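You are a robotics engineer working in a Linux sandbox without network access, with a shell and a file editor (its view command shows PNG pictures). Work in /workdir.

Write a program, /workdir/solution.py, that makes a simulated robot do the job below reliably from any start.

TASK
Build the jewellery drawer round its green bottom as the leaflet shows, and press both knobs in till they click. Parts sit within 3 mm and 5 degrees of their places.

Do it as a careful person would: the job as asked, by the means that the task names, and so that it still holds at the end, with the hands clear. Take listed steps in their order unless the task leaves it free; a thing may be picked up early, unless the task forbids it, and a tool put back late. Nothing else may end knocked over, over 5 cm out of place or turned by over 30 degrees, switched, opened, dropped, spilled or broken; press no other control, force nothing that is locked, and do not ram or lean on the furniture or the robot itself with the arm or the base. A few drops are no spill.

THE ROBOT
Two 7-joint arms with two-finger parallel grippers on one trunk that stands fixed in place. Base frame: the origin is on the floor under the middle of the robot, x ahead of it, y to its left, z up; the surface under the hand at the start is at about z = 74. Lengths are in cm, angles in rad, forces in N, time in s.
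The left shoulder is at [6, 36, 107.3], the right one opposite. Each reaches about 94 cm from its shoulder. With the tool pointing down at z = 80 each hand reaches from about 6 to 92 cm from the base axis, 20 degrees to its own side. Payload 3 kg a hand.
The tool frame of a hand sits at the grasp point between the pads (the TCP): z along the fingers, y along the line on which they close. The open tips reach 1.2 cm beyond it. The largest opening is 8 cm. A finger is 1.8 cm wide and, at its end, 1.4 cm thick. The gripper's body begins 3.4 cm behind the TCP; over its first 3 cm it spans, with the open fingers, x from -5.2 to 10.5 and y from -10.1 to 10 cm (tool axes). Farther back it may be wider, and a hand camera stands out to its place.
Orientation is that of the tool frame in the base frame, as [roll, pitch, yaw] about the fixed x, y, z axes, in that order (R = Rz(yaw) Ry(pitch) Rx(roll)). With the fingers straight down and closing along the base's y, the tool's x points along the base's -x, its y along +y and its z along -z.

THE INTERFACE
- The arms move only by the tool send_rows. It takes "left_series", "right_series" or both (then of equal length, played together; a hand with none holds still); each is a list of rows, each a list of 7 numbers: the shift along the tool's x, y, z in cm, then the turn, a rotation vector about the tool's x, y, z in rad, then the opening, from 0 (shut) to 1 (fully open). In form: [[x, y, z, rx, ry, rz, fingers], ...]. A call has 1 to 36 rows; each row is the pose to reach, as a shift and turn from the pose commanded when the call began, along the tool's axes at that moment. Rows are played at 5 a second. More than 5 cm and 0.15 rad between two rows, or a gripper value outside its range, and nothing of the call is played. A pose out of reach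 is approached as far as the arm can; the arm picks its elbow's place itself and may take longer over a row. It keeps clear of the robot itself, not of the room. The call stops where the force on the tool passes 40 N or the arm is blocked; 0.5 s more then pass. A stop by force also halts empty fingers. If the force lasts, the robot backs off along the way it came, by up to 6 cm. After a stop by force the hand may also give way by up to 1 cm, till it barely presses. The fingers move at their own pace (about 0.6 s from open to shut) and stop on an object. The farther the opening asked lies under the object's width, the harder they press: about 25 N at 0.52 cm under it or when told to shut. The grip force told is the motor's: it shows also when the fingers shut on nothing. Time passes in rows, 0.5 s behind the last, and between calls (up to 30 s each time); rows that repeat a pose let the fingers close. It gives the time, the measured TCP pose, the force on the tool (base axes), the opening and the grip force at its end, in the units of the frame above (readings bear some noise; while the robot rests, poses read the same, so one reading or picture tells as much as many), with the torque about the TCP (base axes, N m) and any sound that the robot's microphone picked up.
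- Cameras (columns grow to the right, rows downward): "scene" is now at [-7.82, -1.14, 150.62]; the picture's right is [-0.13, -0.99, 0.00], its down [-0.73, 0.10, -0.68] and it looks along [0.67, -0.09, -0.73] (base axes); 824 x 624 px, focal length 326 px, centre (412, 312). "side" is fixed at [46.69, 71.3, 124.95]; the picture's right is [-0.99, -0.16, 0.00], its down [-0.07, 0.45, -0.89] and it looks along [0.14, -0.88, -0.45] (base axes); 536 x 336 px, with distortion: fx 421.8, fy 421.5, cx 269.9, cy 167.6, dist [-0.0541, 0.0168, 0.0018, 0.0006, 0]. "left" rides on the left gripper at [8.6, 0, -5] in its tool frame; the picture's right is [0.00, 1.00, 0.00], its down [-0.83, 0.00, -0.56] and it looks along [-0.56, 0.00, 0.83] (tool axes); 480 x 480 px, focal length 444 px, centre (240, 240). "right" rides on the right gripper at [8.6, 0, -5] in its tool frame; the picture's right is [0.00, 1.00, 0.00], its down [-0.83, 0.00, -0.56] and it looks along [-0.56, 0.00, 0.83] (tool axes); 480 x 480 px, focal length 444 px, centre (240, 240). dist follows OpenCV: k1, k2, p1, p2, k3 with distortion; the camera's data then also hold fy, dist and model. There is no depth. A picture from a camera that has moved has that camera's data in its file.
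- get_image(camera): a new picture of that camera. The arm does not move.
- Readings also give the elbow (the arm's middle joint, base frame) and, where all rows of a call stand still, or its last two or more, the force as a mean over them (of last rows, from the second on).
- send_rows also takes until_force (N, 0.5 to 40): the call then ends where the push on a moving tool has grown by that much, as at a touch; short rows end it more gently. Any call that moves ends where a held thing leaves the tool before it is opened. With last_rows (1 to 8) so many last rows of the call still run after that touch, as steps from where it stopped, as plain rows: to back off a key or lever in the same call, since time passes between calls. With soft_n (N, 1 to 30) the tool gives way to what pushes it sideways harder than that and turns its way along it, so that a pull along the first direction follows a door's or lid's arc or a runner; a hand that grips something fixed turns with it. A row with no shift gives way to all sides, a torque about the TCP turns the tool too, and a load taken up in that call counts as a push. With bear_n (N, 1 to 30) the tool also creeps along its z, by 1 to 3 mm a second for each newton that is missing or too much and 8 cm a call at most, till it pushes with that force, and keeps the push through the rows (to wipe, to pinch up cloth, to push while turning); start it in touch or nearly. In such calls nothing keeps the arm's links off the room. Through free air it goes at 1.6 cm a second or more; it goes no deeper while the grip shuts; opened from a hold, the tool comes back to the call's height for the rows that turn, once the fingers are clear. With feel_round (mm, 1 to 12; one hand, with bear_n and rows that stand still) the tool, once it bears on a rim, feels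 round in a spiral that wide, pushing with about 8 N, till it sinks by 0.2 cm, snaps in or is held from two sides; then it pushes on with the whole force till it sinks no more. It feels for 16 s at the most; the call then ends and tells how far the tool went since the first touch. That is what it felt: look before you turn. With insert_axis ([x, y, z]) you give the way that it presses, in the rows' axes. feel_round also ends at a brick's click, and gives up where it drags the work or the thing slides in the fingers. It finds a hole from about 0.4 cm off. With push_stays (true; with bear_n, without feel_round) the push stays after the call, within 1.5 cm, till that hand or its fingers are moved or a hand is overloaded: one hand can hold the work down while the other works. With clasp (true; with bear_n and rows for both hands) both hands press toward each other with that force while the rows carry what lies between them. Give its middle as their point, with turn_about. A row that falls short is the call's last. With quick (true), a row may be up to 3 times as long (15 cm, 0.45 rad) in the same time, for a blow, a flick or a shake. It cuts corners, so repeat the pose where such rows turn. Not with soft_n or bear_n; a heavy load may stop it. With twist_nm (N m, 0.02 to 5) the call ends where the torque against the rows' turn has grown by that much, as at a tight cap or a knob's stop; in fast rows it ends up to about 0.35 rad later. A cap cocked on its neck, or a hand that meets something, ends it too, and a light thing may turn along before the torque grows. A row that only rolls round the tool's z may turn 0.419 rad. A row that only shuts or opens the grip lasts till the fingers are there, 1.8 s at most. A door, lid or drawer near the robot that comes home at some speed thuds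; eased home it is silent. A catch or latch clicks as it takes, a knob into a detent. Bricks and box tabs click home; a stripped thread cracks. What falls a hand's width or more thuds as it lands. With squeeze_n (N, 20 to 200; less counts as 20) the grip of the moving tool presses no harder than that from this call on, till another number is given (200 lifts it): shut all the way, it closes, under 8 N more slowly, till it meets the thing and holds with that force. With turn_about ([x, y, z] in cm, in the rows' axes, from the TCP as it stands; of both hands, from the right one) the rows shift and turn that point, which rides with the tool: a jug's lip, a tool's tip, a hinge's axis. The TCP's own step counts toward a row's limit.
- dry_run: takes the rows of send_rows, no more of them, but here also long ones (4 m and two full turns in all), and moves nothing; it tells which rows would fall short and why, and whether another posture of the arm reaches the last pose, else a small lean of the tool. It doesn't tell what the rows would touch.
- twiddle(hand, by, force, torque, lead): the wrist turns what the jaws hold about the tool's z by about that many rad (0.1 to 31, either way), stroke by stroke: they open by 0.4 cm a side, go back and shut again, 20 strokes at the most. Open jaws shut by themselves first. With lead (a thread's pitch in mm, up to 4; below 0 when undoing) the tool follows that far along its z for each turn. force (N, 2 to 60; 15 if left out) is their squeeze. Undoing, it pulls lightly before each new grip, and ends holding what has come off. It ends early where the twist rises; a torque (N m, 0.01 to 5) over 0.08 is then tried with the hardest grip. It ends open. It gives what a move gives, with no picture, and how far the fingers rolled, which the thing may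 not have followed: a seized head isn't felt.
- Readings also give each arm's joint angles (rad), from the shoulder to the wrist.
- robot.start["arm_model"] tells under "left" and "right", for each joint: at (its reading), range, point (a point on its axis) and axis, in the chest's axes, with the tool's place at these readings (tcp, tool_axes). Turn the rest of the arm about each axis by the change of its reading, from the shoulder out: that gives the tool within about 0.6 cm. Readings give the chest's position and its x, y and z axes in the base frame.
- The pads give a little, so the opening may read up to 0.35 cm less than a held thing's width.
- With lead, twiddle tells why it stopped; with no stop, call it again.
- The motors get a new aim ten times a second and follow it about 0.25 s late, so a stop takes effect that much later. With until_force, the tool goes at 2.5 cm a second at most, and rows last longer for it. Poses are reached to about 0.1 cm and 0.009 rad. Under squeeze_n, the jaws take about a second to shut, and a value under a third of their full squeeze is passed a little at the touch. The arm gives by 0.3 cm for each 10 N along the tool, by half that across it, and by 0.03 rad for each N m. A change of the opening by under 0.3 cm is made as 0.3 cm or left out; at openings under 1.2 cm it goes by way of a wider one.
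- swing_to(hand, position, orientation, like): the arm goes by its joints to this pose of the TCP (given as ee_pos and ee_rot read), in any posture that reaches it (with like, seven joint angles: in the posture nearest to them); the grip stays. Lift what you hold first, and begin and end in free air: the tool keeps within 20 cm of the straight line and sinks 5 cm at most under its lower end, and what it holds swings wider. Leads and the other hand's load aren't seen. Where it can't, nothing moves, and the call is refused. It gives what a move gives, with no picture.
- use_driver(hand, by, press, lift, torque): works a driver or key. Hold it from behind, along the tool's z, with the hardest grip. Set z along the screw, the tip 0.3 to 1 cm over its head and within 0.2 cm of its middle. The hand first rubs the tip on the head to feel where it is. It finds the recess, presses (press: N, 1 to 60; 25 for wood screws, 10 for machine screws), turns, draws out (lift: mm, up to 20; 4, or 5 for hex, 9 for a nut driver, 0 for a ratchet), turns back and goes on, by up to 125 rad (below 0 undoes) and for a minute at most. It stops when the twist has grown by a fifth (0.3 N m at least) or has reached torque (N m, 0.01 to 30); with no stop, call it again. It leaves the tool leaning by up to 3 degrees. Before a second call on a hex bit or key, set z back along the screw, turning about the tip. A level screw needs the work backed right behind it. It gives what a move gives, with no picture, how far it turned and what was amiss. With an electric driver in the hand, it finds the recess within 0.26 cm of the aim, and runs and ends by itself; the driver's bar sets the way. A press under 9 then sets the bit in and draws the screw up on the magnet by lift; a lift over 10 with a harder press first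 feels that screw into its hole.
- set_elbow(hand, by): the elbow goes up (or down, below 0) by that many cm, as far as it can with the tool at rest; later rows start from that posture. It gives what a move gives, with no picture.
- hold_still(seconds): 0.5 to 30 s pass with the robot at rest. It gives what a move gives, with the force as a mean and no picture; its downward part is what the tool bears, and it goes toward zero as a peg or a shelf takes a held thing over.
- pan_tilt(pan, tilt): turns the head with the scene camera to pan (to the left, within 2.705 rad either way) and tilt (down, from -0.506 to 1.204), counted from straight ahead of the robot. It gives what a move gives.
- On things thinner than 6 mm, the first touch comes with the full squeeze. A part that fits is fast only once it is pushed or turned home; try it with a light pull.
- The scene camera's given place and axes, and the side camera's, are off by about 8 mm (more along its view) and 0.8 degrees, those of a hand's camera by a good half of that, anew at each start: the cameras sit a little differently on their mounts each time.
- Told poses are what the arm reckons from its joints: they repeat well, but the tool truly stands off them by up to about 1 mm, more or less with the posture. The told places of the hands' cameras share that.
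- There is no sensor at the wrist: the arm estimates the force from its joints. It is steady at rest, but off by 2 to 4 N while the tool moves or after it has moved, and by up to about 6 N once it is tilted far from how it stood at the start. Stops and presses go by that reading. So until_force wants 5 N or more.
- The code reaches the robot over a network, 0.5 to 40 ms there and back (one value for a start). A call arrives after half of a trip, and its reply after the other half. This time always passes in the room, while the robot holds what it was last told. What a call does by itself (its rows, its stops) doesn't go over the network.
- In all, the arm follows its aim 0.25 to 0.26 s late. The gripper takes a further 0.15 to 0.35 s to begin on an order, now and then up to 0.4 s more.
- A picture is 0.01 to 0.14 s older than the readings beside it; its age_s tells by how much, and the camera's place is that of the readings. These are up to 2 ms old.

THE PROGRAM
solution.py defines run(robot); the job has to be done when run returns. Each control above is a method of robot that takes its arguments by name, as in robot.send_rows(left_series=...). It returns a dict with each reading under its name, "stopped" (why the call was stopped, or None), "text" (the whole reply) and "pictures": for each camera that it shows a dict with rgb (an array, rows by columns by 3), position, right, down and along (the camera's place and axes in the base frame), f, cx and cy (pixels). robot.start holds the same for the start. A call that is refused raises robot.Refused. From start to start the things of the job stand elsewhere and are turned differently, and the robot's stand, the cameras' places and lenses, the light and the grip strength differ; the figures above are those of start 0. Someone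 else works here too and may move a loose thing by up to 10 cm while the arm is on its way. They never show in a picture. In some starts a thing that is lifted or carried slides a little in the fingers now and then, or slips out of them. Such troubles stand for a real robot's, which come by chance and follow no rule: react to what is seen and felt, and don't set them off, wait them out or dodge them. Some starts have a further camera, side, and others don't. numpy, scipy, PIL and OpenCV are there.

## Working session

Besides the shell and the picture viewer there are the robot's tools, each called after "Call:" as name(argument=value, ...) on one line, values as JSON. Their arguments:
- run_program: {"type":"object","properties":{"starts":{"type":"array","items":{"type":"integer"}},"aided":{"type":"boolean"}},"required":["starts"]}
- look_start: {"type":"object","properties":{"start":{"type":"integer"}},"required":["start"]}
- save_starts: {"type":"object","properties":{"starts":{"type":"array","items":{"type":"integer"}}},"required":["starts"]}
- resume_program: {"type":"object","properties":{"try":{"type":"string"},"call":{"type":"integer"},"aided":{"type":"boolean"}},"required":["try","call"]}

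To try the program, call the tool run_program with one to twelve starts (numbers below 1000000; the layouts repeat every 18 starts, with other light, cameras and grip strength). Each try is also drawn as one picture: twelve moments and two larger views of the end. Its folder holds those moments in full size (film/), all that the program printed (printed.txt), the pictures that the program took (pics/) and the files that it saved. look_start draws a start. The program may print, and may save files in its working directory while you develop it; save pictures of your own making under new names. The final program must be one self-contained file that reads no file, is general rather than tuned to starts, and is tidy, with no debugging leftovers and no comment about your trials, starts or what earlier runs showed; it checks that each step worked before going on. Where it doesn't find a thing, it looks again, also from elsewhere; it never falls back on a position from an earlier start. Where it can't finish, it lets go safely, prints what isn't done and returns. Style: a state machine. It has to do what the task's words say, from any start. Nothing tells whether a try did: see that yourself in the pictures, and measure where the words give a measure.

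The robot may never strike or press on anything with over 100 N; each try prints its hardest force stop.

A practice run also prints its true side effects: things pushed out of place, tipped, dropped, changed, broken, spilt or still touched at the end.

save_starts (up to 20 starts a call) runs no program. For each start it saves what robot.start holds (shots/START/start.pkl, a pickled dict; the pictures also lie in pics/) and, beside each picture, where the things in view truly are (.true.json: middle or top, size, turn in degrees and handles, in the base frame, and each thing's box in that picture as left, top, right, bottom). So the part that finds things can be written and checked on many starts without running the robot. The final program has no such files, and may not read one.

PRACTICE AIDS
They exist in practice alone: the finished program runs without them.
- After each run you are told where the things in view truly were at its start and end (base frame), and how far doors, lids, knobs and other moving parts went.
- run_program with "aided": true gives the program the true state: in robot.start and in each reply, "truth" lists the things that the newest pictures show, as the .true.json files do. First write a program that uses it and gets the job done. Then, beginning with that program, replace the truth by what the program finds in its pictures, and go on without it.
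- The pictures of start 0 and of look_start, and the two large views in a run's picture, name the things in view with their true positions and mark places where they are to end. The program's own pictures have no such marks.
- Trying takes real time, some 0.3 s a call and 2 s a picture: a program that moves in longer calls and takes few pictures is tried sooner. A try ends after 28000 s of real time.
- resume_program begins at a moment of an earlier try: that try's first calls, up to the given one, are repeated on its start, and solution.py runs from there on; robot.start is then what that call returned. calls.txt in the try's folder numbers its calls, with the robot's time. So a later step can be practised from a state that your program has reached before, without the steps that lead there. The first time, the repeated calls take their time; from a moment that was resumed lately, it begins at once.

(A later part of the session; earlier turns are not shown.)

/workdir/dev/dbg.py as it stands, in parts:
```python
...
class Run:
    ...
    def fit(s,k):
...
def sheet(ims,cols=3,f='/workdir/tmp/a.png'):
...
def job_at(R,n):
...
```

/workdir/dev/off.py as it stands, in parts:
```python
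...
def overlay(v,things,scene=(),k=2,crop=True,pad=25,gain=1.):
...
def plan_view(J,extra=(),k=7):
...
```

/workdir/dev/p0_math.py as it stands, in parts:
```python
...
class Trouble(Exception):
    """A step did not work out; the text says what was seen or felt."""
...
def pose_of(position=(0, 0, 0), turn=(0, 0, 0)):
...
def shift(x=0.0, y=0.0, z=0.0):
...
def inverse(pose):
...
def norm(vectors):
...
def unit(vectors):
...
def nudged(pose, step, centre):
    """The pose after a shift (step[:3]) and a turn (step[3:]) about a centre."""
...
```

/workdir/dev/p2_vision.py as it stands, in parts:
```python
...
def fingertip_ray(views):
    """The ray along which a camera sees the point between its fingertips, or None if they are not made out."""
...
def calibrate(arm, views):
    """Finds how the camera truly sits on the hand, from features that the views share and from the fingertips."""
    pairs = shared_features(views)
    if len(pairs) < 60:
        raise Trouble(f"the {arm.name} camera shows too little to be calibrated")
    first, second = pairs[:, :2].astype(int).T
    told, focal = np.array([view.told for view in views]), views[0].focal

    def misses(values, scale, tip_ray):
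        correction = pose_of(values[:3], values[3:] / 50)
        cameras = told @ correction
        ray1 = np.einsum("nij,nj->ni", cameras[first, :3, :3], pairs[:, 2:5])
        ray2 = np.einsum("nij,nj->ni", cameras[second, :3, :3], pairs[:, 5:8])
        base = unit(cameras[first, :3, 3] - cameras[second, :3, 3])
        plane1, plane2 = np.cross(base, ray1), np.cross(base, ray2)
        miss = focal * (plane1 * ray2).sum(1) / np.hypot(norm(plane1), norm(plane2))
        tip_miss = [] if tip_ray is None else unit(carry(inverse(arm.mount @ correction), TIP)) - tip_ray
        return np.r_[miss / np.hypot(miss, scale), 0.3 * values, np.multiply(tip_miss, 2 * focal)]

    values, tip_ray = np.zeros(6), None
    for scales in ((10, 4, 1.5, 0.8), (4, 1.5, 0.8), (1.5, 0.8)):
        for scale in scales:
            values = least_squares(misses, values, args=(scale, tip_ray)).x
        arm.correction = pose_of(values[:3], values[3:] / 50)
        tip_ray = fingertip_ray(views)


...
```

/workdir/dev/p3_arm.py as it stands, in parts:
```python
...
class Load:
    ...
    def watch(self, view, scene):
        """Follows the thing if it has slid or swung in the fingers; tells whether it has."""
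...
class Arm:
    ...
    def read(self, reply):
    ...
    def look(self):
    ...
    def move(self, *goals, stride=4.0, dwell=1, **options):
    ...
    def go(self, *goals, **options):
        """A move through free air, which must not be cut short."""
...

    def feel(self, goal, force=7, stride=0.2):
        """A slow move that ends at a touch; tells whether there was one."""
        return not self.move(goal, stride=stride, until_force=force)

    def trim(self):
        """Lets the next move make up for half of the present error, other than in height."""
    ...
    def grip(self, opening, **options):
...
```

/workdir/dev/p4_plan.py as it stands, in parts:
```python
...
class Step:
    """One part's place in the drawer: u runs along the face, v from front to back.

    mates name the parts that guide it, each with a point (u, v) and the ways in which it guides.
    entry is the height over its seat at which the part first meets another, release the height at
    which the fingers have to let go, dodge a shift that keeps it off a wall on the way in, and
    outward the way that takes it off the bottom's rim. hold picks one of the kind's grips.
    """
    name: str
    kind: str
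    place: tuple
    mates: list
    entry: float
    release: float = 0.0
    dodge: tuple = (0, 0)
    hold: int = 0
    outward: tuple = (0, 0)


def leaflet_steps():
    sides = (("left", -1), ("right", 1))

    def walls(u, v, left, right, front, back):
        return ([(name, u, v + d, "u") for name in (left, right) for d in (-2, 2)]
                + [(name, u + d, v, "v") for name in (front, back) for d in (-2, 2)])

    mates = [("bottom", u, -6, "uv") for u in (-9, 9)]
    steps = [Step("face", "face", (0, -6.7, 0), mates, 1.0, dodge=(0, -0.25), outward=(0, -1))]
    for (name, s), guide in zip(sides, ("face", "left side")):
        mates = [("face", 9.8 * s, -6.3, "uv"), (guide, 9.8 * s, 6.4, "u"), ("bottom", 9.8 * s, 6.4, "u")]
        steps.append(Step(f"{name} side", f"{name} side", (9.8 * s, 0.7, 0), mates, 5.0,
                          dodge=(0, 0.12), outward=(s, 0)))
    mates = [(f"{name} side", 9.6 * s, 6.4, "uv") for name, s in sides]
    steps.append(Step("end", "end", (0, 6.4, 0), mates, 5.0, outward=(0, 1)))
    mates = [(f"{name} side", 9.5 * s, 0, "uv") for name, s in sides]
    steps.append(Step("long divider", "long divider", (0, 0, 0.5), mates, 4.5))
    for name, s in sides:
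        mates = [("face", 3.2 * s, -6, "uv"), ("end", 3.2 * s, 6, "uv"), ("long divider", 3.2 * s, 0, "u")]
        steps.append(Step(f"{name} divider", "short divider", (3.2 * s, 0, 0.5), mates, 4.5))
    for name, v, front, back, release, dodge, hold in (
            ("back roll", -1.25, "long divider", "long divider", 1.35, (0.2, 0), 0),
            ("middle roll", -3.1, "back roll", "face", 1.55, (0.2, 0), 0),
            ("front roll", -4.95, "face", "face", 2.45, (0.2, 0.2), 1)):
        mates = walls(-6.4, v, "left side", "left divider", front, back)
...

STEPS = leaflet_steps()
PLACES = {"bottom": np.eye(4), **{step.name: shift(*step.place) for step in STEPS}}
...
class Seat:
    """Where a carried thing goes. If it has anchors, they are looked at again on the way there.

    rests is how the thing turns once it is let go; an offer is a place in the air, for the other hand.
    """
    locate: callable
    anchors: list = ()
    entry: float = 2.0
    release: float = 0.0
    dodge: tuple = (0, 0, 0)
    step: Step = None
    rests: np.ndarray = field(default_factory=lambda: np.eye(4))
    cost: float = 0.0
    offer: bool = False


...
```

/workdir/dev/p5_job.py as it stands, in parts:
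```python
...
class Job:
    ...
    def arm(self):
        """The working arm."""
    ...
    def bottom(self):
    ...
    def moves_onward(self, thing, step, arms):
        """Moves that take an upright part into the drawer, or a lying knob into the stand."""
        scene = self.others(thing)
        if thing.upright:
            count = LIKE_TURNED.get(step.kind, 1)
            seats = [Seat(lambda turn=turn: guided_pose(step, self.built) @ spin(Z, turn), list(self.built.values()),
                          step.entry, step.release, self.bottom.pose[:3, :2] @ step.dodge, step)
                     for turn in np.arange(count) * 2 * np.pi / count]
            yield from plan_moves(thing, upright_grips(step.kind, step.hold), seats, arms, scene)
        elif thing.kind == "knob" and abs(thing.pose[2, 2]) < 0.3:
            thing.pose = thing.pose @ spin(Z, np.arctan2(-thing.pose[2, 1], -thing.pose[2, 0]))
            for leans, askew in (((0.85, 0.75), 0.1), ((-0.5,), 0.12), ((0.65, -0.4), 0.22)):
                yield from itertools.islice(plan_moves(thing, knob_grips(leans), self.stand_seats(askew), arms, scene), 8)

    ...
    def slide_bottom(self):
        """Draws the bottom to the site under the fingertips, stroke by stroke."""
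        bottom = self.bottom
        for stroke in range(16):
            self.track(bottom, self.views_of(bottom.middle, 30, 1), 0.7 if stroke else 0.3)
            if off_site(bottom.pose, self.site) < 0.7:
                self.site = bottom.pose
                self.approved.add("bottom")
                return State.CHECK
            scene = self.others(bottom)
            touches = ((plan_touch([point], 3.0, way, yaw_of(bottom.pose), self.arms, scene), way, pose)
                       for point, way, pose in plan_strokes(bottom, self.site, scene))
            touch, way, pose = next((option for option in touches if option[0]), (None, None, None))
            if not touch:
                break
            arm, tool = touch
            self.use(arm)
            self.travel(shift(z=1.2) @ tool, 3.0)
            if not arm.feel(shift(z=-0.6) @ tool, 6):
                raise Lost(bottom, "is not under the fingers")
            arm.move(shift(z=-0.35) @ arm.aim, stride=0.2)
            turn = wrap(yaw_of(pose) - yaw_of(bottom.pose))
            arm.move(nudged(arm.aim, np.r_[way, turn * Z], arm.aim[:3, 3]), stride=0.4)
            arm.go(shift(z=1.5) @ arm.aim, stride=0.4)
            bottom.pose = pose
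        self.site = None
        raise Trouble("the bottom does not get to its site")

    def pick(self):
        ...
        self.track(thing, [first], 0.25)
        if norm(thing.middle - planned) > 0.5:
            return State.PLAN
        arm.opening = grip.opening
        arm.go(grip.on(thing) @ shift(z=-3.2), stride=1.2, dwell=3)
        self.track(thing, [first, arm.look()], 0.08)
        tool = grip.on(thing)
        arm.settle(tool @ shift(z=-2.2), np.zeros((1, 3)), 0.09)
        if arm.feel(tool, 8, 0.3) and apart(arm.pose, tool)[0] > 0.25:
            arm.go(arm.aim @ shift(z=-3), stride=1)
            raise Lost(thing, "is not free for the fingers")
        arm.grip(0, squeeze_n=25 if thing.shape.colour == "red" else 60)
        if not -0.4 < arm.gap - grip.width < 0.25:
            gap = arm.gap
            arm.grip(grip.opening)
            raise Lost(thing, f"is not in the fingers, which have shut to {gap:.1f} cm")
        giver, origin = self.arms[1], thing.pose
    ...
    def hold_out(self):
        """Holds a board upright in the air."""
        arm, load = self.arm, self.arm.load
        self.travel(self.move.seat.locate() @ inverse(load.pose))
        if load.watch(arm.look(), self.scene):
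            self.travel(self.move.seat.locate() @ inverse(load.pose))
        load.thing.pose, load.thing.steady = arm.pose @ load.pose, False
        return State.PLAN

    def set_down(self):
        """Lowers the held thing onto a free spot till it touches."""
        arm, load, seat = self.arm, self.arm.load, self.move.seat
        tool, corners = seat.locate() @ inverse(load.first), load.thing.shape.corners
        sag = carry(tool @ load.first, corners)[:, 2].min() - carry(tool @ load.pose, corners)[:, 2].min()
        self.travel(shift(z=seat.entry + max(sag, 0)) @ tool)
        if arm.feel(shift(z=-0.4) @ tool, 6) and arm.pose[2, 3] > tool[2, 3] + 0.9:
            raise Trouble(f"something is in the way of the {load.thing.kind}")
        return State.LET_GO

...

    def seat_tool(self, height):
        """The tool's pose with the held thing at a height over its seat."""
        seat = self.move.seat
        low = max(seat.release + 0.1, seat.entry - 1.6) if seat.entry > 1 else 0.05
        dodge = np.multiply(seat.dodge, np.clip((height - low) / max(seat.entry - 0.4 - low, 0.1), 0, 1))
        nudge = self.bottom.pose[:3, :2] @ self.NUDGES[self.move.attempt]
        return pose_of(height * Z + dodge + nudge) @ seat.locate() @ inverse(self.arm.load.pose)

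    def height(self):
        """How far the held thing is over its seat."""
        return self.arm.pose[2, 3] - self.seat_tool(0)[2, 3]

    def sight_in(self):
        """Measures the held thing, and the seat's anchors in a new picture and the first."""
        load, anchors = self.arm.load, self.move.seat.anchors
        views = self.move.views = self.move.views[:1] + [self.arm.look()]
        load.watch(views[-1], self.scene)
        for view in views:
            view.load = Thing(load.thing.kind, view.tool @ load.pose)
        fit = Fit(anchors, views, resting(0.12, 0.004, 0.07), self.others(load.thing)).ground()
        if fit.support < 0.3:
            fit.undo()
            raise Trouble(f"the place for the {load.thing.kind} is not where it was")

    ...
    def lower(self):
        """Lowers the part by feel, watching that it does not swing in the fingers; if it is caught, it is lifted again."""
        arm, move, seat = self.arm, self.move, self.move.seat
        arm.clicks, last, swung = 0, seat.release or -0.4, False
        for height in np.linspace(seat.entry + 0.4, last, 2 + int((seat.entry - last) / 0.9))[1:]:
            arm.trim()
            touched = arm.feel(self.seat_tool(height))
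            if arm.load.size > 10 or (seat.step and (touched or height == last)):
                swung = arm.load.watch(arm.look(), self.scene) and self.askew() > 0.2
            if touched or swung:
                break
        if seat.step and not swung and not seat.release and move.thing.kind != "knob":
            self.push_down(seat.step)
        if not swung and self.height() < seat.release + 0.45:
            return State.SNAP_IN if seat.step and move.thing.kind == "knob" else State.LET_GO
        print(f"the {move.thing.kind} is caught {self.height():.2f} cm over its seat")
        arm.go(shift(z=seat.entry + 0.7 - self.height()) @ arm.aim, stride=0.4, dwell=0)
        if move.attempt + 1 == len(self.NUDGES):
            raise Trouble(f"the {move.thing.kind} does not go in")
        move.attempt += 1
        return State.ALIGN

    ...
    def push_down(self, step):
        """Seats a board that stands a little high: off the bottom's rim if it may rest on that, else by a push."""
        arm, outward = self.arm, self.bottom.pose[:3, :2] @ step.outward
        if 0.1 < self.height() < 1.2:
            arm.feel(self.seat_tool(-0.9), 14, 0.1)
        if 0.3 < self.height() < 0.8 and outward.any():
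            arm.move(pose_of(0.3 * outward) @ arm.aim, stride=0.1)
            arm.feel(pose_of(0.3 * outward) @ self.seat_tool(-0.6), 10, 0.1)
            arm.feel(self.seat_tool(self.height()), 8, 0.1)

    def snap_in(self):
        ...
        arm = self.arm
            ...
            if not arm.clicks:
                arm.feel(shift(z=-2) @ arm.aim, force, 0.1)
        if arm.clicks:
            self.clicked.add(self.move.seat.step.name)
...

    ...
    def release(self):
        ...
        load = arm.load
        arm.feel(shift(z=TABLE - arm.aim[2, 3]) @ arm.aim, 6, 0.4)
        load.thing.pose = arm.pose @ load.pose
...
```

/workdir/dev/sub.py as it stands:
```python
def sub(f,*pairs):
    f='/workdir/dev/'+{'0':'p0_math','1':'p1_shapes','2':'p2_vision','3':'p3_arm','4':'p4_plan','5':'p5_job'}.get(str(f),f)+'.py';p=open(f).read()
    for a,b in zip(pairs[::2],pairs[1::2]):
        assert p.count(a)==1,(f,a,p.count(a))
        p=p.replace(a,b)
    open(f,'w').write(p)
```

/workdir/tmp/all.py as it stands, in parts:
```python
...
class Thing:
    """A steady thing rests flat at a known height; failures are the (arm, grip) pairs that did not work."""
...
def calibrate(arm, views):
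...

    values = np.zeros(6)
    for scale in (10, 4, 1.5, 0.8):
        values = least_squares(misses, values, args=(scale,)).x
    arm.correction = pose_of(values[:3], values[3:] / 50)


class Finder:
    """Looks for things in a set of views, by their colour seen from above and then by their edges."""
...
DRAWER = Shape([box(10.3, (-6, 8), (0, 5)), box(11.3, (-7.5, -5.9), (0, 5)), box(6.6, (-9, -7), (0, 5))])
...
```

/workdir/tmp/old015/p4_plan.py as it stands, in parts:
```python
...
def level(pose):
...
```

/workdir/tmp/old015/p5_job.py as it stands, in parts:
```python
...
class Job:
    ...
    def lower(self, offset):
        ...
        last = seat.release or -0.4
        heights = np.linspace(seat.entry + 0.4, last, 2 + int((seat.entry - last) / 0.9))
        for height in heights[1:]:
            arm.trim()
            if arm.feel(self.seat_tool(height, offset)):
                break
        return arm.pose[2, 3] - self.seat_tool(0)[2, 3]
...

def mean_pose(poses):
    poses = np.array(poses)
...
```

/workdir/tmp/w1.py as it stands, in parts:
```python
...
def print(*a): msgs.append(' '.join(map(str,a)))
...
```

```bash
cd /workdir && cat > tmp/e.py <<'E'
import sys,re;sys.path.insert(0,'/workdir/dev')
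from sub import sub
sub(2,'''    values, tip_ray = np.zeros(6), None
    for scales in ((10, 4, 1.5, 0.8), (4, 1.5, 0.8), (1.5, 0.8)):
        for scale in scales:
            values = least_squares(misses, values, args=(scale, tip_ray)).x
        arm.correction = pose_of(values[:3], values[3:] / 50)
        tip_ray = fingertip_ray(views)
''','''    values = np.zeros(6)
    for anchored in (False, True, True):
        tip_ray = fingertip_ray(views) if anchored else None
        for scale in (10, 4, 1.5, 0.8):
            values = least_squares(misses, values, args=(scale, tip_ray)).x
        arm.correction = pose_of(values[:3], values[3:] / 50)
''')
sub(0,'''def mean_pose(''','''def read_off(table, key):
    """The values between the rows of a table, whose first column rises."""
    keys, *columns = np.transpose(table)
    return np.array([np.interp(key, keys, column) for column in columns])


def mean_pose(''')
sub(3,'''    def feel(self, goal, force=7, stride=0.2):
        """A slow move that ends at a touch; tells whether there was one."""
        return not self.move(goal, stride=stride, until_force=force)''','''    def feel(self, *goals, force=7, stride=0.2):
        """A slow move that ends at a touch; tells whether there was one."""
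        return not self.move(*goals, stride=stride, until_force=force)''')
p=open('dev/p4_plan.py').read();a=p.index('    mates name the parts');b=p.index('STEPS = leaflet_steps()')
sub(4,p[a:b],'''    mates name the parts that guide it, each with a point (u, v) and the ways in which it guides.
    entry is the height over its seat at which the part first meets another, release the height at
    which the fingers have to let go. dodge has rows of (height, u, v): shifts that keep it off the
    rims on the way in. dip has rows of (height, ahead, down) for a board that goes in with its far
    end first. outward is the way that takes it off the bottom's rim; hold picks one of its grips.
    """
    name: str
    kind: str
    place: tuple
    mates: list
    entry: float
    release: float = 0.0
    dodge: list = ((0, 0, 0),)
    dip: list = ((0, 0, 0),)
    outward: tuple = (0, 0)
    hold: int = 0


def leaflet_steps():
    sides = (("left", -1), ("right", 1))

    def walls(u, v, left, right, front, back):
        return ([(name, u, v + d, "u") for name in (left, right) for d in (-2, 2)]
                + [(name, u + d, v, "v") for name in (front, back) for d in (-2, 2)])

    mates = [("bottom", u, -6, "uv") for u in (-9, 9)]
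    steps = [Step("face", "face", (0, -6.7, 0), mates, 1.0, dodge=[(0.05, 0, 0), (0.6, 0, -0.25)], outward=(0, -1))]
    for (name, s), guide in zip(sides, ("face", "left side")):
        mates = [("face", 9.8 * s, -6.3, "uv"), (guide, 9.8 * s, 6.4, "u"), ("bottom", 9.8 * s, 6.4, "u")]
        steps.append(Step(f"{name} side", f"{name} side", (9.8 * s, 0.7, 0), mates, 5.0,
                          dodge=[(3.4, 0, 0), (4.6, 0, 0.12)], outward=(s, 0)))
    mates = [(f"{name} side", 9.6 * s, 6.4, "uv") for name, s in sides]
    steps.append(Step("end", "end", (0, 6.4, 0), mates, 5.0, outward=(0, 1)))
    dip = [(3.2, 0, 0), (3.8, 0.1, 0.4), (4.35, 0.1, 0.4), (4.5, -0.18, 0.4)]
    mates = [(f"{name} side", 9.5 * s, 0, "uv") for name, s in sides]
    steps.append(Step("long divider", "long divider", (0, 0, 0.5), mates, 4.9, dip=dip))
    for name, s in sides:
        mates = [("face", 3.2 * s, -6, "uv"), ("end", 3.2 * s, 6, "uv"), ("long divider", 3.2 * s, 0, "u")]
        steps.append(Step(f"{name} divider", "short divider", (3.2 * s, 0, 0.5), mates, 4.9, dip=dip))
    for name, v, wall, release, off_wall, hold in (
            ("back roll", -1.25, "long divider", 1.35, (0.04, -0.2, -0.2), 0),
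            ("middle roll", -3.1, "long divider", 1.55, (0.04, -0.1, -0.1), 0),
            ("front roll", -4.95, "face", 2.45, (0, 0, 0.2), 1)):
        dodge = list(zip((1.5, 2.1, 2.9, 4.1), (0, -0.1, -0.1, 0.2), np.take(off_wall, [0, 1, 1, 2])))
        mates = walls(-6.4, v, "left side", "left divider", wall, wall)
        steps.append(Step(name, "roll", (-6.4, v, 0.5), mates, 4.5, release, dodge, hold=hold))
    mates = walls(6.4, -3.1, "right divider", "right side", "face", "long divider")
    dodge = [(1.2, 0, 0), (1.9, 0.08, -0.08), (2.9, 0.08, -0.08), (4.1, -0.2, 0.2)]
    steps.append(Step("pillow", "pillow", (6.4, -3.1, 0.5), mates, 4.5, 0.9, dodge))
    for name, s, wall in (("front", -1, "face"), ("back", 1, "end")):
        mates = walls(0, 3.1 * s, "left divider", "right divider", wall, "long divider")
        dodge = [(1.0, 0, 0), (2.2, 0, -0.2 * s)]
        steps.append(Step(f"{name} cover", "cover", (0, 3.1 * s, 2.4), mates, 2.6, 0.38, dodge))
    for name, s in (("front", -1), ("back", 1)):
        mates = [(f"{name} cover", u, 3.1 * s, "uv") for u in (-2, 2)]
        steps.append(Step(f"{name} knob", "knob", (0, 3.1 * s, 2.8), mates, 0.6))
    for name, s in sides:
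        mates = [("face", 5.8 * s + d, -7.3, "uv") for d in (-2, 2)]
        steps.append(Step(f"{name} pull", "pull", (5.8 * s, -8.0, 0.8), mates, 4.2, 1.2, [(2.6, 0, 0), (3.8, 0, -0.1)]))
    return steps


''','''    dodge: tuple = (0, 0, 0)
    step: Step = None''','''    step: Step = None''')
p=open('dev/p5_job.py').read();a=p.index('    def seat_tool');b=p.index('    def sight_in')
sub(5,p[a:b],'''    def seat_tool(self, height):
        """The tool's pose with the held thing at a height over its seat, on its way in."""
        step, load, place = self.move.seat.step, self.arm.load, self.move.seat.locate()
        aside = self.NUDGES[self.move.attempt] + (read_off(step.dodge, height) if step else np.zeros(2))
        ahead, down = read_off(step.dip, height) if step else (0, 0)
        far = unit((place @ self.move.grip.tool)[:3, 0] * [-1, -1, 0])
        offset = height * Z + self.bottom.pose[:3, :2] @ aside + ahead * far
        return nudged(place, np.r_[offset, 2 * down / load.size * np.cross(Z, far)], place[:3, 3]) @ inverse(load.pose)

    def height(self):
        """How far the held thing is over its seat."""
        return (self.arm.pose @ self.arm.load.pose - self.move.seat.locate())[2, 3]

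''','step.entry, step.release, self.bottom.pose[:3, :2] @ step.dodge, step)','step.entry, step.release, step)',
'''        for height in np.linspace(seat.entry + 0.4, last, 2 + int((seat.entry - last) / 0.9))[1:]:
            arm.trim()
            touched = arm.feel(self.seat_tool(height))
''','''        heights = np.linspace(seat.entry + 0.4, last, 2 + int((seat.entry - last) / 0.9))
        for upper, height in zip(heights, heights[1:]):
            arm.trim()
            touched = arm.feel(*map(self.seat_tool, np.linspace(upper, height, 2 + int((upper - height) / 0.18))[1:]))
''',
'arm.feel(shift(z=-0.6) @ tool, 6):','arm.feel(shift(z=-0.6) @ tool, force=6):',
'arm.feel(tool, 8, 0.3)','arm.feel(tool, force=8, stride=0.3)',
'''        tool, corners = seat.locate() @ inverse(load.first), load.thing.shape.corners
''','''        load.watch(arm.look(), self.scene)
        tool, corners = seat.locate() @ inverse(load.first), load.thing.shape.corners
''',
'''        if arm.feel(shift(z=-0.4) @ tool, 6) and arm.pose[2, 3] > tool[2, 3] + 0.9:
            raise Trouble(f"something is in the way of the {load.thing.kind}")
''','''        if arm.feel(shift(z=-0.4) @ tool, force=6) and load.size > 10 and arm.pose[2, 3] > tool[2, 3] + 0.2:
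            arm.feel(shift(z=-0.3) @ tool, force=14)
        if arm.pose[2, 3] > tool[2, 3] + 0.9:
            raise Trouble(f"something is in the way of the {load.thing.kind}")
''','"""Lowers the held thing onto a free spot till it touches."""','"""Lowers the held thing onto a free spot till it touches; a board that has swung is pressed level."""',
'arm.feel(self.seat_tool(-0.9), 14, 0.1)','arm.feel(self.seat_tool(-0.9), force=14, stride=0.1)',
'self.seat_tool(-0.6), 10, 0.1)','self.seat_tool(-0.6), force=10, stride=0.1)',
'arm.feel(self.seat_tool(self.height()), 8, 0.1)','arm.feel(self.seat_tool(self.height()), force=8, stride=0.1)',
'''                arm.feel(shift(z=-2) @ arm.aim, force, 0.1)
        if arm.clicks:''','''                arm.feel(shift(z=-2) @ arm.aim, force=force, stride=0.1)
        if arm.clicks:''',
'''                arm.feel(shift(z=-0.6) @ tool, 6)
''','''                arm.feel(shift(z=-0.6) @ tool, force=6)
''','''                    arm.feel(shift(z=-2) @ arm.aim, force, 0.1)''','''                    arm.feel(shift(z=-2) @ arm.aim, force=force, stride=0.1)''',
'@ arm.aim, 6, 0.4)','@ arm.aim, force=6, stride=0.4)')
E
python3 tmp/e.py; grep -n "feel(" dev/p5_job.py | cut -c1-150; grep -n "FLAW.*roll\|^\[" runs/018_start43/log.txt | cut -c1-170 | head -50
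```

```text
370:            if not arm.feel(shift(z=-0.6) @ tool, force=6):
394:        if arm.feel(tool, force=8, stride=0.3) and apart(arm.pose, tool)[0] > 0.25:
427:        if arm.feel(shift(z=-0.4) @ tool, force=6) and load.size > 10 and arm.pose[2, 3] > tool[2, 3] + 0.2:
428:            arm.feel(shift(z=-0.3) @ tool, force=14)
484:            touched = arm.feel(*map(self.seat_tool, np.linspace(upper, height, 2 + int((upper - height) / 0.18))[1:]))
509:            arm.feel(self.seat_tool(-0.9), force=14, stride=0.1)
512:            arm.feel(pose_of(0.3 * outward) @ self.seat_tool(-0.6), force=10, stride=0.1)
513:            arm.feel(self.seat_tool(self.height()), force=8, stride=0.1)
520:                arm.feel(shift(z=-2) @ arm.aim, force=force, stride=0.1)
557:                arm.feel(shift(z=-0.6) @ tool, force=6)
559:                    arm.feel(shift(z=-2) @ arm.aim, force=force, stride=0.1)
664:        arm.feel(shift(z=TABLE - arm.aim[2, 3]) @ arm.aim, force=6, stride=0.4)
34:[51 t96] pick: the roll is not where it was
44:[70 t112] found the roll at [54.6 -9.4 75.4]
263:[210 t277] approach: the right side has slipped out of the fingers
272:[228 t295] found the right side at [62.6  4.9 76.9]
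411:[288 t361] the end has moved 0.62 cm in the fingers
797:  FLAW back roll: off [-0.02 -0.04 -0.  ] turned -0.009 support 0.77 free 0.82 rise 0.18 proud None
857:  FLAW middle roll: off [-0.01 -0.29  0.  ] turned -0.008 support 0.74 free 0.75 rise 0.28 proud None
858:[498 t605] the middle roll sits askew
867:[516 t621] found the roll at [57.  -4.  75.9]
878:[525 t648] pick: the roll is not in the fingers, which have shut to 7.3 cm
891:[553 t681] found the roll at [57.  -4.2 75.9]
952:[614 t777] pick: the roll is not in the fingers, which have shut to 7.4 cm
963:[634 t795] found the roll at [42.   9.  75.3]
1021:[661 t834] the roll is caught 2.71 cm over its seat
1043:[673 t847] the roll is caught 2.71 cm over its seat
1061:[681 t856] the roll is caught 2.71 cm over its seat
1082:[692 t869] the roll is caught 2.70 cm over its seat
1100:[700 t878] the roll is caught 2.69 cm over its seat
1123:[713 t892] the roll is caught 2.68 cm over its seat
1125:[714 t894] lower: the roll does not go in
1153:[739 t909] let_go: the right arm did not get there: out of reach
1209:[770 t947] the roll is caught 2.64 cm over its seat
1228:[779 t958] the roll is caught 2.66 cm over its seat
1251:[792 t972] the roll is caught 2.67 cm over its seat
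1274:[805 t986] the roll is caught 2.66 cm over its seat
1297:[818 t1001] the roll is caught 2.64 cm over its seat
1316:[827 t1011] the roll is caught 2.64 cm over its seat
1318:[828 t1013] lower: the roll does not go in
1424:[918 t1128] the roll is caught 2.63 cm over its seat
1446:[930 t1142] the roll is caught 2.64 cm over its seat
1469:[943 t1156] the roll is caught 2.62 cm over its seat
1488:[952 t1167] the roll is caught 2.62 cm over its seat
1510:[964 t1180] the roll is caught 2.62 cm over its seat
1529:[973 t1191] the roll is caught 2.61 cm over its seat
1531:[974 t1193] lower: the roll does not go in
1596:[1014 t1242] the roll is caught 2.69 cm over its seat
1614:[1022 t1251] the roll is caught 2.68 cm over its seat
1632:[1030 t1261] the roll is caught 2.69 cm over its seat
1650:[1038 t1270] the roll is caught 2.70 cm over its seat
1668:[1046 t1280] the roll is caught 2.68 cm over its seat
1691:[1059 t1294] the roll is caught 2.70 cm over its seat
1693:[1060 t1296] lower: the roll does not go in
1801:[1152 t1416] the roll is caught 2.71 cm over its seat
1822:[1163 t1428] the roll is caught 2.71 cm over its seat
1840:[1171 t1438] the roll is caught 2.72 cm over its seat
1862:[1183 t1451] the roll is caught 2.70 cm over its seat
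1884:[1195 t1464] the roll is caught 2.72 cm over its seat
1906:[1207 t1477] the roll is caught 2.71 cm over its seat
1908:[1208 t1479] lower: the roll does not go in
1935:[1233 t1493] let_go: the right arm did not get there: out of reach
```

```bash
cd /workdir && sed -n 820,858p runs/018_start43/log.txt | grep -v "fit.* roll \[[0-9]*\] " | cut -c1-140; cat > tmp/q.py <<'E'
exec(open('/workdir/dev/dbg.py').read())
R=Run('018_start43')
for n in sorted(R.V):
    if 470<=n<=500:
        T=R.V[n]['truth'];f=[t for t in T if t['name']=='lined drawer bottom']
        if not f: continue
        f=f[0];a=np.radians(f['yaw']);a=a if np.sin(a)<0 else a+np.pi
        M=np.array([[np.cos(a),np.sin(a),0],[-np.sin(a),np.cos(a),0],[0,0,1]])
        loc=lambda t:(M@(np.array(t['centre'])-[*f['centre'][:2],74])).round(2)
        print(n,R.V[n]['state'],[(loc(t),t['tilt']) for t in T if t['name'] in('ring roll','long divider') and abs(loc(t)[:2]).max()<9])
ks=[k for k,f in enumerate(R.F) if f['state']=='check' and f['views'][-1]==498 and f['things'][0][0]=='roll']
print(ks)
T,V,S,f=R.fit(ks[1]);ims=[overlay(v,T+[t for t in S if t.kind=='roll' and norm(t.middle-T[0].middle)<4],S,crop=600,gain=1.4) for v in V];sheet(ims,2)
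E
python3 tmp/q.py
```

```text
  #482 t588 r n8  p[57.12 -4.31 82.24] F[-1.  0. -2.] gap1.76  
  fit444 9 [481, 483] sup 0.52/0.51 n 1352 [ 0.01 -0.    0.01] [-0.  0. -0.]
  #484 t590 r n2  p[57.15 -4.27 81.82] F[-1. -0. -2.] gap1.76  
== lower #484 
  #485 t591 r n6 until=7 p[57.09 -4.2  80.88] F[-1. -0. -2.] gap1.76  
  #486 t593 r n6 until=7 p[57.14 -4.11 80.11] F[-1.  0. -1.] gap1.76  
  #487 t595 r n6 until=7 p[57.18 -4.04 79.23] F[-1. -0.  0.] gap1.76  
  #488 t596 r n6 until=7 p[57.19 -4.03 78.43] F[-1.  1.  1.] gap1.76  
== let_go #489 
  #490 t598 r n6  p[57.19 -4.03 78.51] F[-1.  0.  3.] gap2.36  
  #491 t600 r n5  p[57.13 -4.03 80.88] F[-1.  1. -0.] gap2.36  
== check #491 
  #494 t601 r n2  p[57.13 -4.08 83.84] F[ 0.  0. -1.] gap2.36  
  #495 t603 r n7  p[60.74 -6.78 94.49] F[ 1. -0. -1.] gap8.00  
  #497 t605 r n8  p[ 64.05 -13.96  94.07] F[-2.  0.  0.] gap8.00  
  fit449 10 [496, 498] sup 0.61/0.56 n 3327 [0.14 0.06 0.02] [-0.    0.    0.01]
  fit450 face [496, 498] sup 0.69/0.59 n 626 [-0.03  0.05 -0.  ] [ 0.    -0.     0.003]
  fit451 left side [496, 498] sup 0.70/0.59 n 412 [-0.08 -0.03  0.  ] [-0.     0.    -0.004]
  fit452 right side [496, 498] sup 0.78/0.60 n 400 [ 0.08  0.01 -0.02] [ 0.     0.    -0.011]
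  fit453 end [496, 498] sup 0.82/0.76 n 405 [ 0.03 -0.12 -0.01] [-0.     0.     0.007]
  fit454 long divider [496, 498] sup 0.91/0.67 n 290 [0.02 0.02 0.01] [0.    0.    0.006]
  fit455 short divider [496, 498] sup 0.90/0.64 n 218 [ 0.04 -0.03  0.03] [ 0.    0.   -0.02]
  fit456 short divider [496, 498] sup 0.72/0.67 n 220 [ 0.04 -0.01  0.05] [-0.     0.    -0.011]
  fit457 roll [496, 498] sup 0.78/0.50 n 171 [ 0.02 -0.    0.02] [ 0.    -0.     0.003]
  fit458 roll [496, 498] sup 0.74/0.48 n 182 [-0.28 -0.02  0.  ] [ 0.    -0.    -0.008]
  fit459 roll [496, 498] sup 0.75/0.50 n 179 [ 0.01 -0.02  0.04] [ 0.002  0.001 -0.001]
  fit460 roll [496, 498] sup 0.75/0.63 n 175 [ 0.07 -0.02  0.06] [ 0.005 -0.119  0.007]
  fit461 roll [496, 498] sup 0.70/0.47 n 157 [ 0.01 -0.01  0.02] [-0.008 -0.     0.003]
  fit462 roll [496, 498] sup 0.75/0.49 n 178 [ 0. -0.  0.] [ 0.     0.001 -0.   ]
  FLAW middle roll: off [-0.01 -0.29  0.  ] turned -0.008 support 0.74 free 0.75 rise 0.28 proud None
[498 t605] the middle roll sits askew
471 pick [(array([0.01, 0.1 , 1.7 ]), 0), (array([-6.45, -1.13,  1.9 ]), 0)]
473 pick [(array([0.01, 0.1 , 1.7 ]), 0), (array([-6.45, -1.13,  1.9 ]), 0)]
477 pick [(array([0.01, 0.1 , 1.7 ]), 0), (array([-6.45, -1.13,  1.9 ]), 0)]
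481 approach [(array([0.01, 0.1 , 1.7 ]), 0), (array([-6.15, -3.07, 11.3 ]), 0), (array([-6.45, -1.13,  1.9 ]), 0)]
483 align [(array([0.01, 0.1 , 1.7 ]), 0), (array([-6.15, -3.07,  7.2 ]), 0), (array([-6.45, -1.13,  1.9 ]), 0)]
489 lower [(array([0.01, 0.1 , 1.7 ]), 0), (array([-6.35, -3.05,  3.4 ]), 0), (array([-6.45, -1.13,  1.8 ]), 0)]
496 check [(array([0.01, 0.1 , 1.7 ]), 0), (array([-6.29, -3.36,  1.9 ]), 0), (array([-6.36, -1.24,  1.9 ]), 0)]
498 check [(array([0.01, 0.1 , 1.7 ]), 0), (array([-6.29, -3.36,  1.9 ]), 0), (array([-6.36, -1.24,  1.9 ]), 0)]
[457, 458, 459, 460, 461, 462]
```

View /workdir/tmp/a.png

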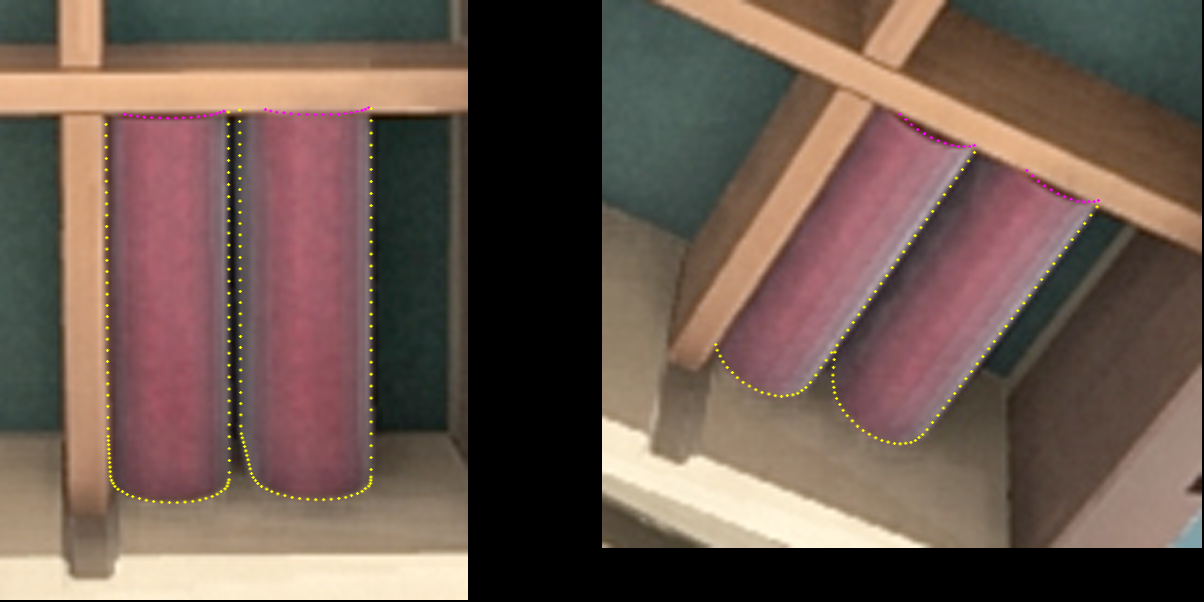

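```bash
cd /workdir && sed -n 867,879p runs/018_start43/log.txt | cut -c1-150; echo; grep -n -m1 -B8 -A3 FLIP runs/018_start43/log.txt | grep -v " fit" | cut -c1-170; echo; grep -n -m1 -B8 -A3 FLIP runs/018_start45/log.txt | grep -v " fit"| cut -c1-170; grep -c FLIP runs/01[5-8]*/log.txt | grep -v ":0"; python3 -c "
import pickle;s=pickle.load(open('shots/0/start.pkl','rb'));m=s['arm_model']['right'];print(m if not isinstance(m,dict) else {k:v for k,v in m.items()})" | cut -c1-1500
```

```text
[516 t621] found the roll at [57.  -4.  75.9]
== plan #516 
== pick #517 ('roll', 'right', None, 'lean 0.10', 'width 5.7 open 8.0', 'skew')
  #518 t634 r n24  p[56.86 -3.02 85.65] F[-0.  1. -0.] gap8.00  
  fit463 roll [519] sup 0.89/0.82 n 73 [0.   0.   0.01] [-0.    -0.     0.003]
  #520 t636 r n8  p[56.92 -3.55 79.9 ] F[-2. -0. -0.] gap8.00  
  fit464 roll [519, 521] sup 0.88/0.76 n 122 [ 0.01 -0.01  0.01] [ 0.    -0.    -0.001]
  #522 t637 r n3  p[56.94 -3.7  78.88] F[-2. -0. -1.] gap8.00  
  #523 t639 r n9 until=8 p[56.96 -3.91 76.7 ] F[-1.  1. -1.] gap8.00  
  #524 t646 r n6 squee=25 p[56.96 -3.9  76.72] F[-1.  0. -1.] gap7.32  
  #525 t648 r n6  p[56.96 -3.9  76.71] F[-1.  1. -1.] gap8.00  
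[525 t648] pick: the roll is not in the fingers, which have shut to 7.3 cm
== plan #525 

887-  #543 t667 r n16  p[ 69.59 -14.51  90.59] F[-1.  1. -1.] gap8.00  
888-  #548 t676 r n8  p[60.42 -4.05 89.68] F[-1.  0.  2.] gap8.00  
889-  #550 t678 r n8  p[56.34 -4.99 90.03] F[-2. -1.  0.] gap8.00  
890-  #552 t681 r n12  p[52.08 -2.39 89.11] F[-0. -2.  0.] gap8.00  
891-[553 t681] found the roll at [57.  -4.2 75.9]
892-== plan #553 
893-== review #553 
894-  #554 t688 r n5  p[ 52.08  -2.46 105.08] F[-0.  2. -0.] gap8.00  
895:  #555 t692 r n13  p[ 52.07 -50.16 105.81] F[-1.  1.  1.] gap8.00   FLIP [0.932, -0.459, -1.138, 2.288, -0.464, 1.103, 0.051]
896-  #556 t693 l n2  p[ 52.14  49.88 106.28] F[-0.  1. -1.] gap8.00  
897-  #557 t694 l n2  p[ 52.14  49.89 106.28] F[-1.  1. -1.] gap8.00  
898-  #558 t696 r n8  p[ 46.04 -38.49 104.44] F[-4.  0.  1.] gap8.00   FLIP [1.119, -0.113, -1.206, 2.154, 0.03, 1.611, 0.232]

1088-== lower #610 
1089-  #611 t768 r n6 until=7 p[ 52.36 -43.29  77.3 ] F[ 2.  0. -2.] gap1.25  
1090-== let_go #611 
1091-  #612 t770 r n6  p[ 52.36 -43.29  77.31] F[ 2.  0. -2.] gap1.83  
1092-  #613 t772 r n6  p[ 52.39 -43.25  80.5 ] F[ 2.  1. -2.] gap1.83  
1093-== plan #613 
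1094-== pick #614 ('knob', 'right', 'front knob', 'lean 0.00', 'width 1.3 open 2.7', '')
1095-  #615 t773 r n3  p[ 52.36 -43.29  83.68] F[ 2.  0. -4.] gap1.83  
1096:  #616 t777 r n18  p[ 51.85 -43.65  85.63] F[ 0.  1. -0.] gap7.99   FLIP [1.145, 0.559, -1.222, 2.454, 0.894, 0.689, 0.267]
1098-[617 t777] pick: the knob is not where it was
1099-== plan #617 
runs/017_start24/log.txt:6
runs/018_start39/log.txt:4
runs/018_start41/log.txt:28
runs/018_start43/log.txt:264
runs/018_start45/log.txt:344
{'at': [-0.18937, -0.16458, 0.0089, 2.3164, 0.0014, 0.9903, -0.18291], 'range': [[-2.86234, 2.86234], [-1.72788, 1.72788], [-2.86234, 2.86234], [0.10472, 3.03687], [-2.86234, 2.86234], [-0.57596, 3.12414], [-3.64774, 2.07694]], 'point': [[6.0, -36.0, 0.0], [6.0, -36.0, 0.0], [0.91, -35.02, 31.17], [8.92, -36.49, 32.52], [44.95, -43.09, 18.35], [44.95, -43.09, 18.35], [53.6, -44.68, 7.65]], 'axis': [[0.0, 0.0, 1.0], [0.1883, 0.9821, 0.0], [-0.161, 0.0309, 0.9865], [0.1797, 0.9837, -0.0015], [0.8222, -0.151, -0.5488], [0.1805, 0.9836, -0.0002], [-0.0004, -0.0002, -1.0]], 'slides': [False, False, False, False, False, False, False], 'tcp': [53.6, -44.68, -2.35], 'tool_axes': [[-1.0, -0.0014, 0.0004], [-0.0014, 1.0, -0.0002], [-0.0004, -0.0002, -1.0]]}
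```

```bash
cd /workdir && grep -n "^\[\|== pick\|== slide" runs/018_start41/log.txt | cut -c1-140 | head -30; cat > tmp/q.py <<'E'
exec(open('/workdir/dev/dbg.py').read())
R=Run('018_start41');print([(n,d['state']) for n,d in R.S.items()])
ns=[n for n,d in R.S.items() if d['state']=='plan'];ims=[]
for n in (ns[0],ns[-2]):
    J=job_at(R,n);ims.append(plan_view(J,[Thing('d',J.site,DRAWER)] if J.site is not None else [],k=6))
sheet(ims,2)
E
python3 tmp/q.py
```

```text
29:== pick #47 ('knob', 'left', None, 'lean 0.50', 'width 1.3 open 2.7', '')
56:== slide_bottom #71 
68:[84 t142] slide_bottom: the bottom is not where it was
77:[102 t158] found the bottom at [54.   6.3 74.3]
85:[108 t163] plan: the hands find no way to move the next part
138:[160 t243] plan: the hands find no way to move the next part
146:[166 t250] plan: the hands find no way to move the next part
199:[218 t322] plan: the hands find no way to move the next part
207:[224 t330] plan: the hands find no way to move the next part
260:[276 t403] plan: the hands find no way to move the next part
268:[282 t411] plan: the hands find no way to move the next part
321:[334 t485] plan: the hands find no way to move the next part
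335:[345 t500] Not done: face, left side, right side, end, long divider, left divider, right divider, back roll, middle roll, front roll, pi
336:[345 t500] calls 345 cpu 87
[(46, 'plan'), (71, 'plan'), (84, 'search'), (102, 'check'), (108, 'plan'), (154, 'check'), (160, 'check'), (166, 'plan'), (212, 'check'), (218, 'check'), (224, 'plan'), (270, 'check'), (276, 'check'), (282, 'plan'), (328, 'check'), (334, 'check'), (340, 'plan')]
```

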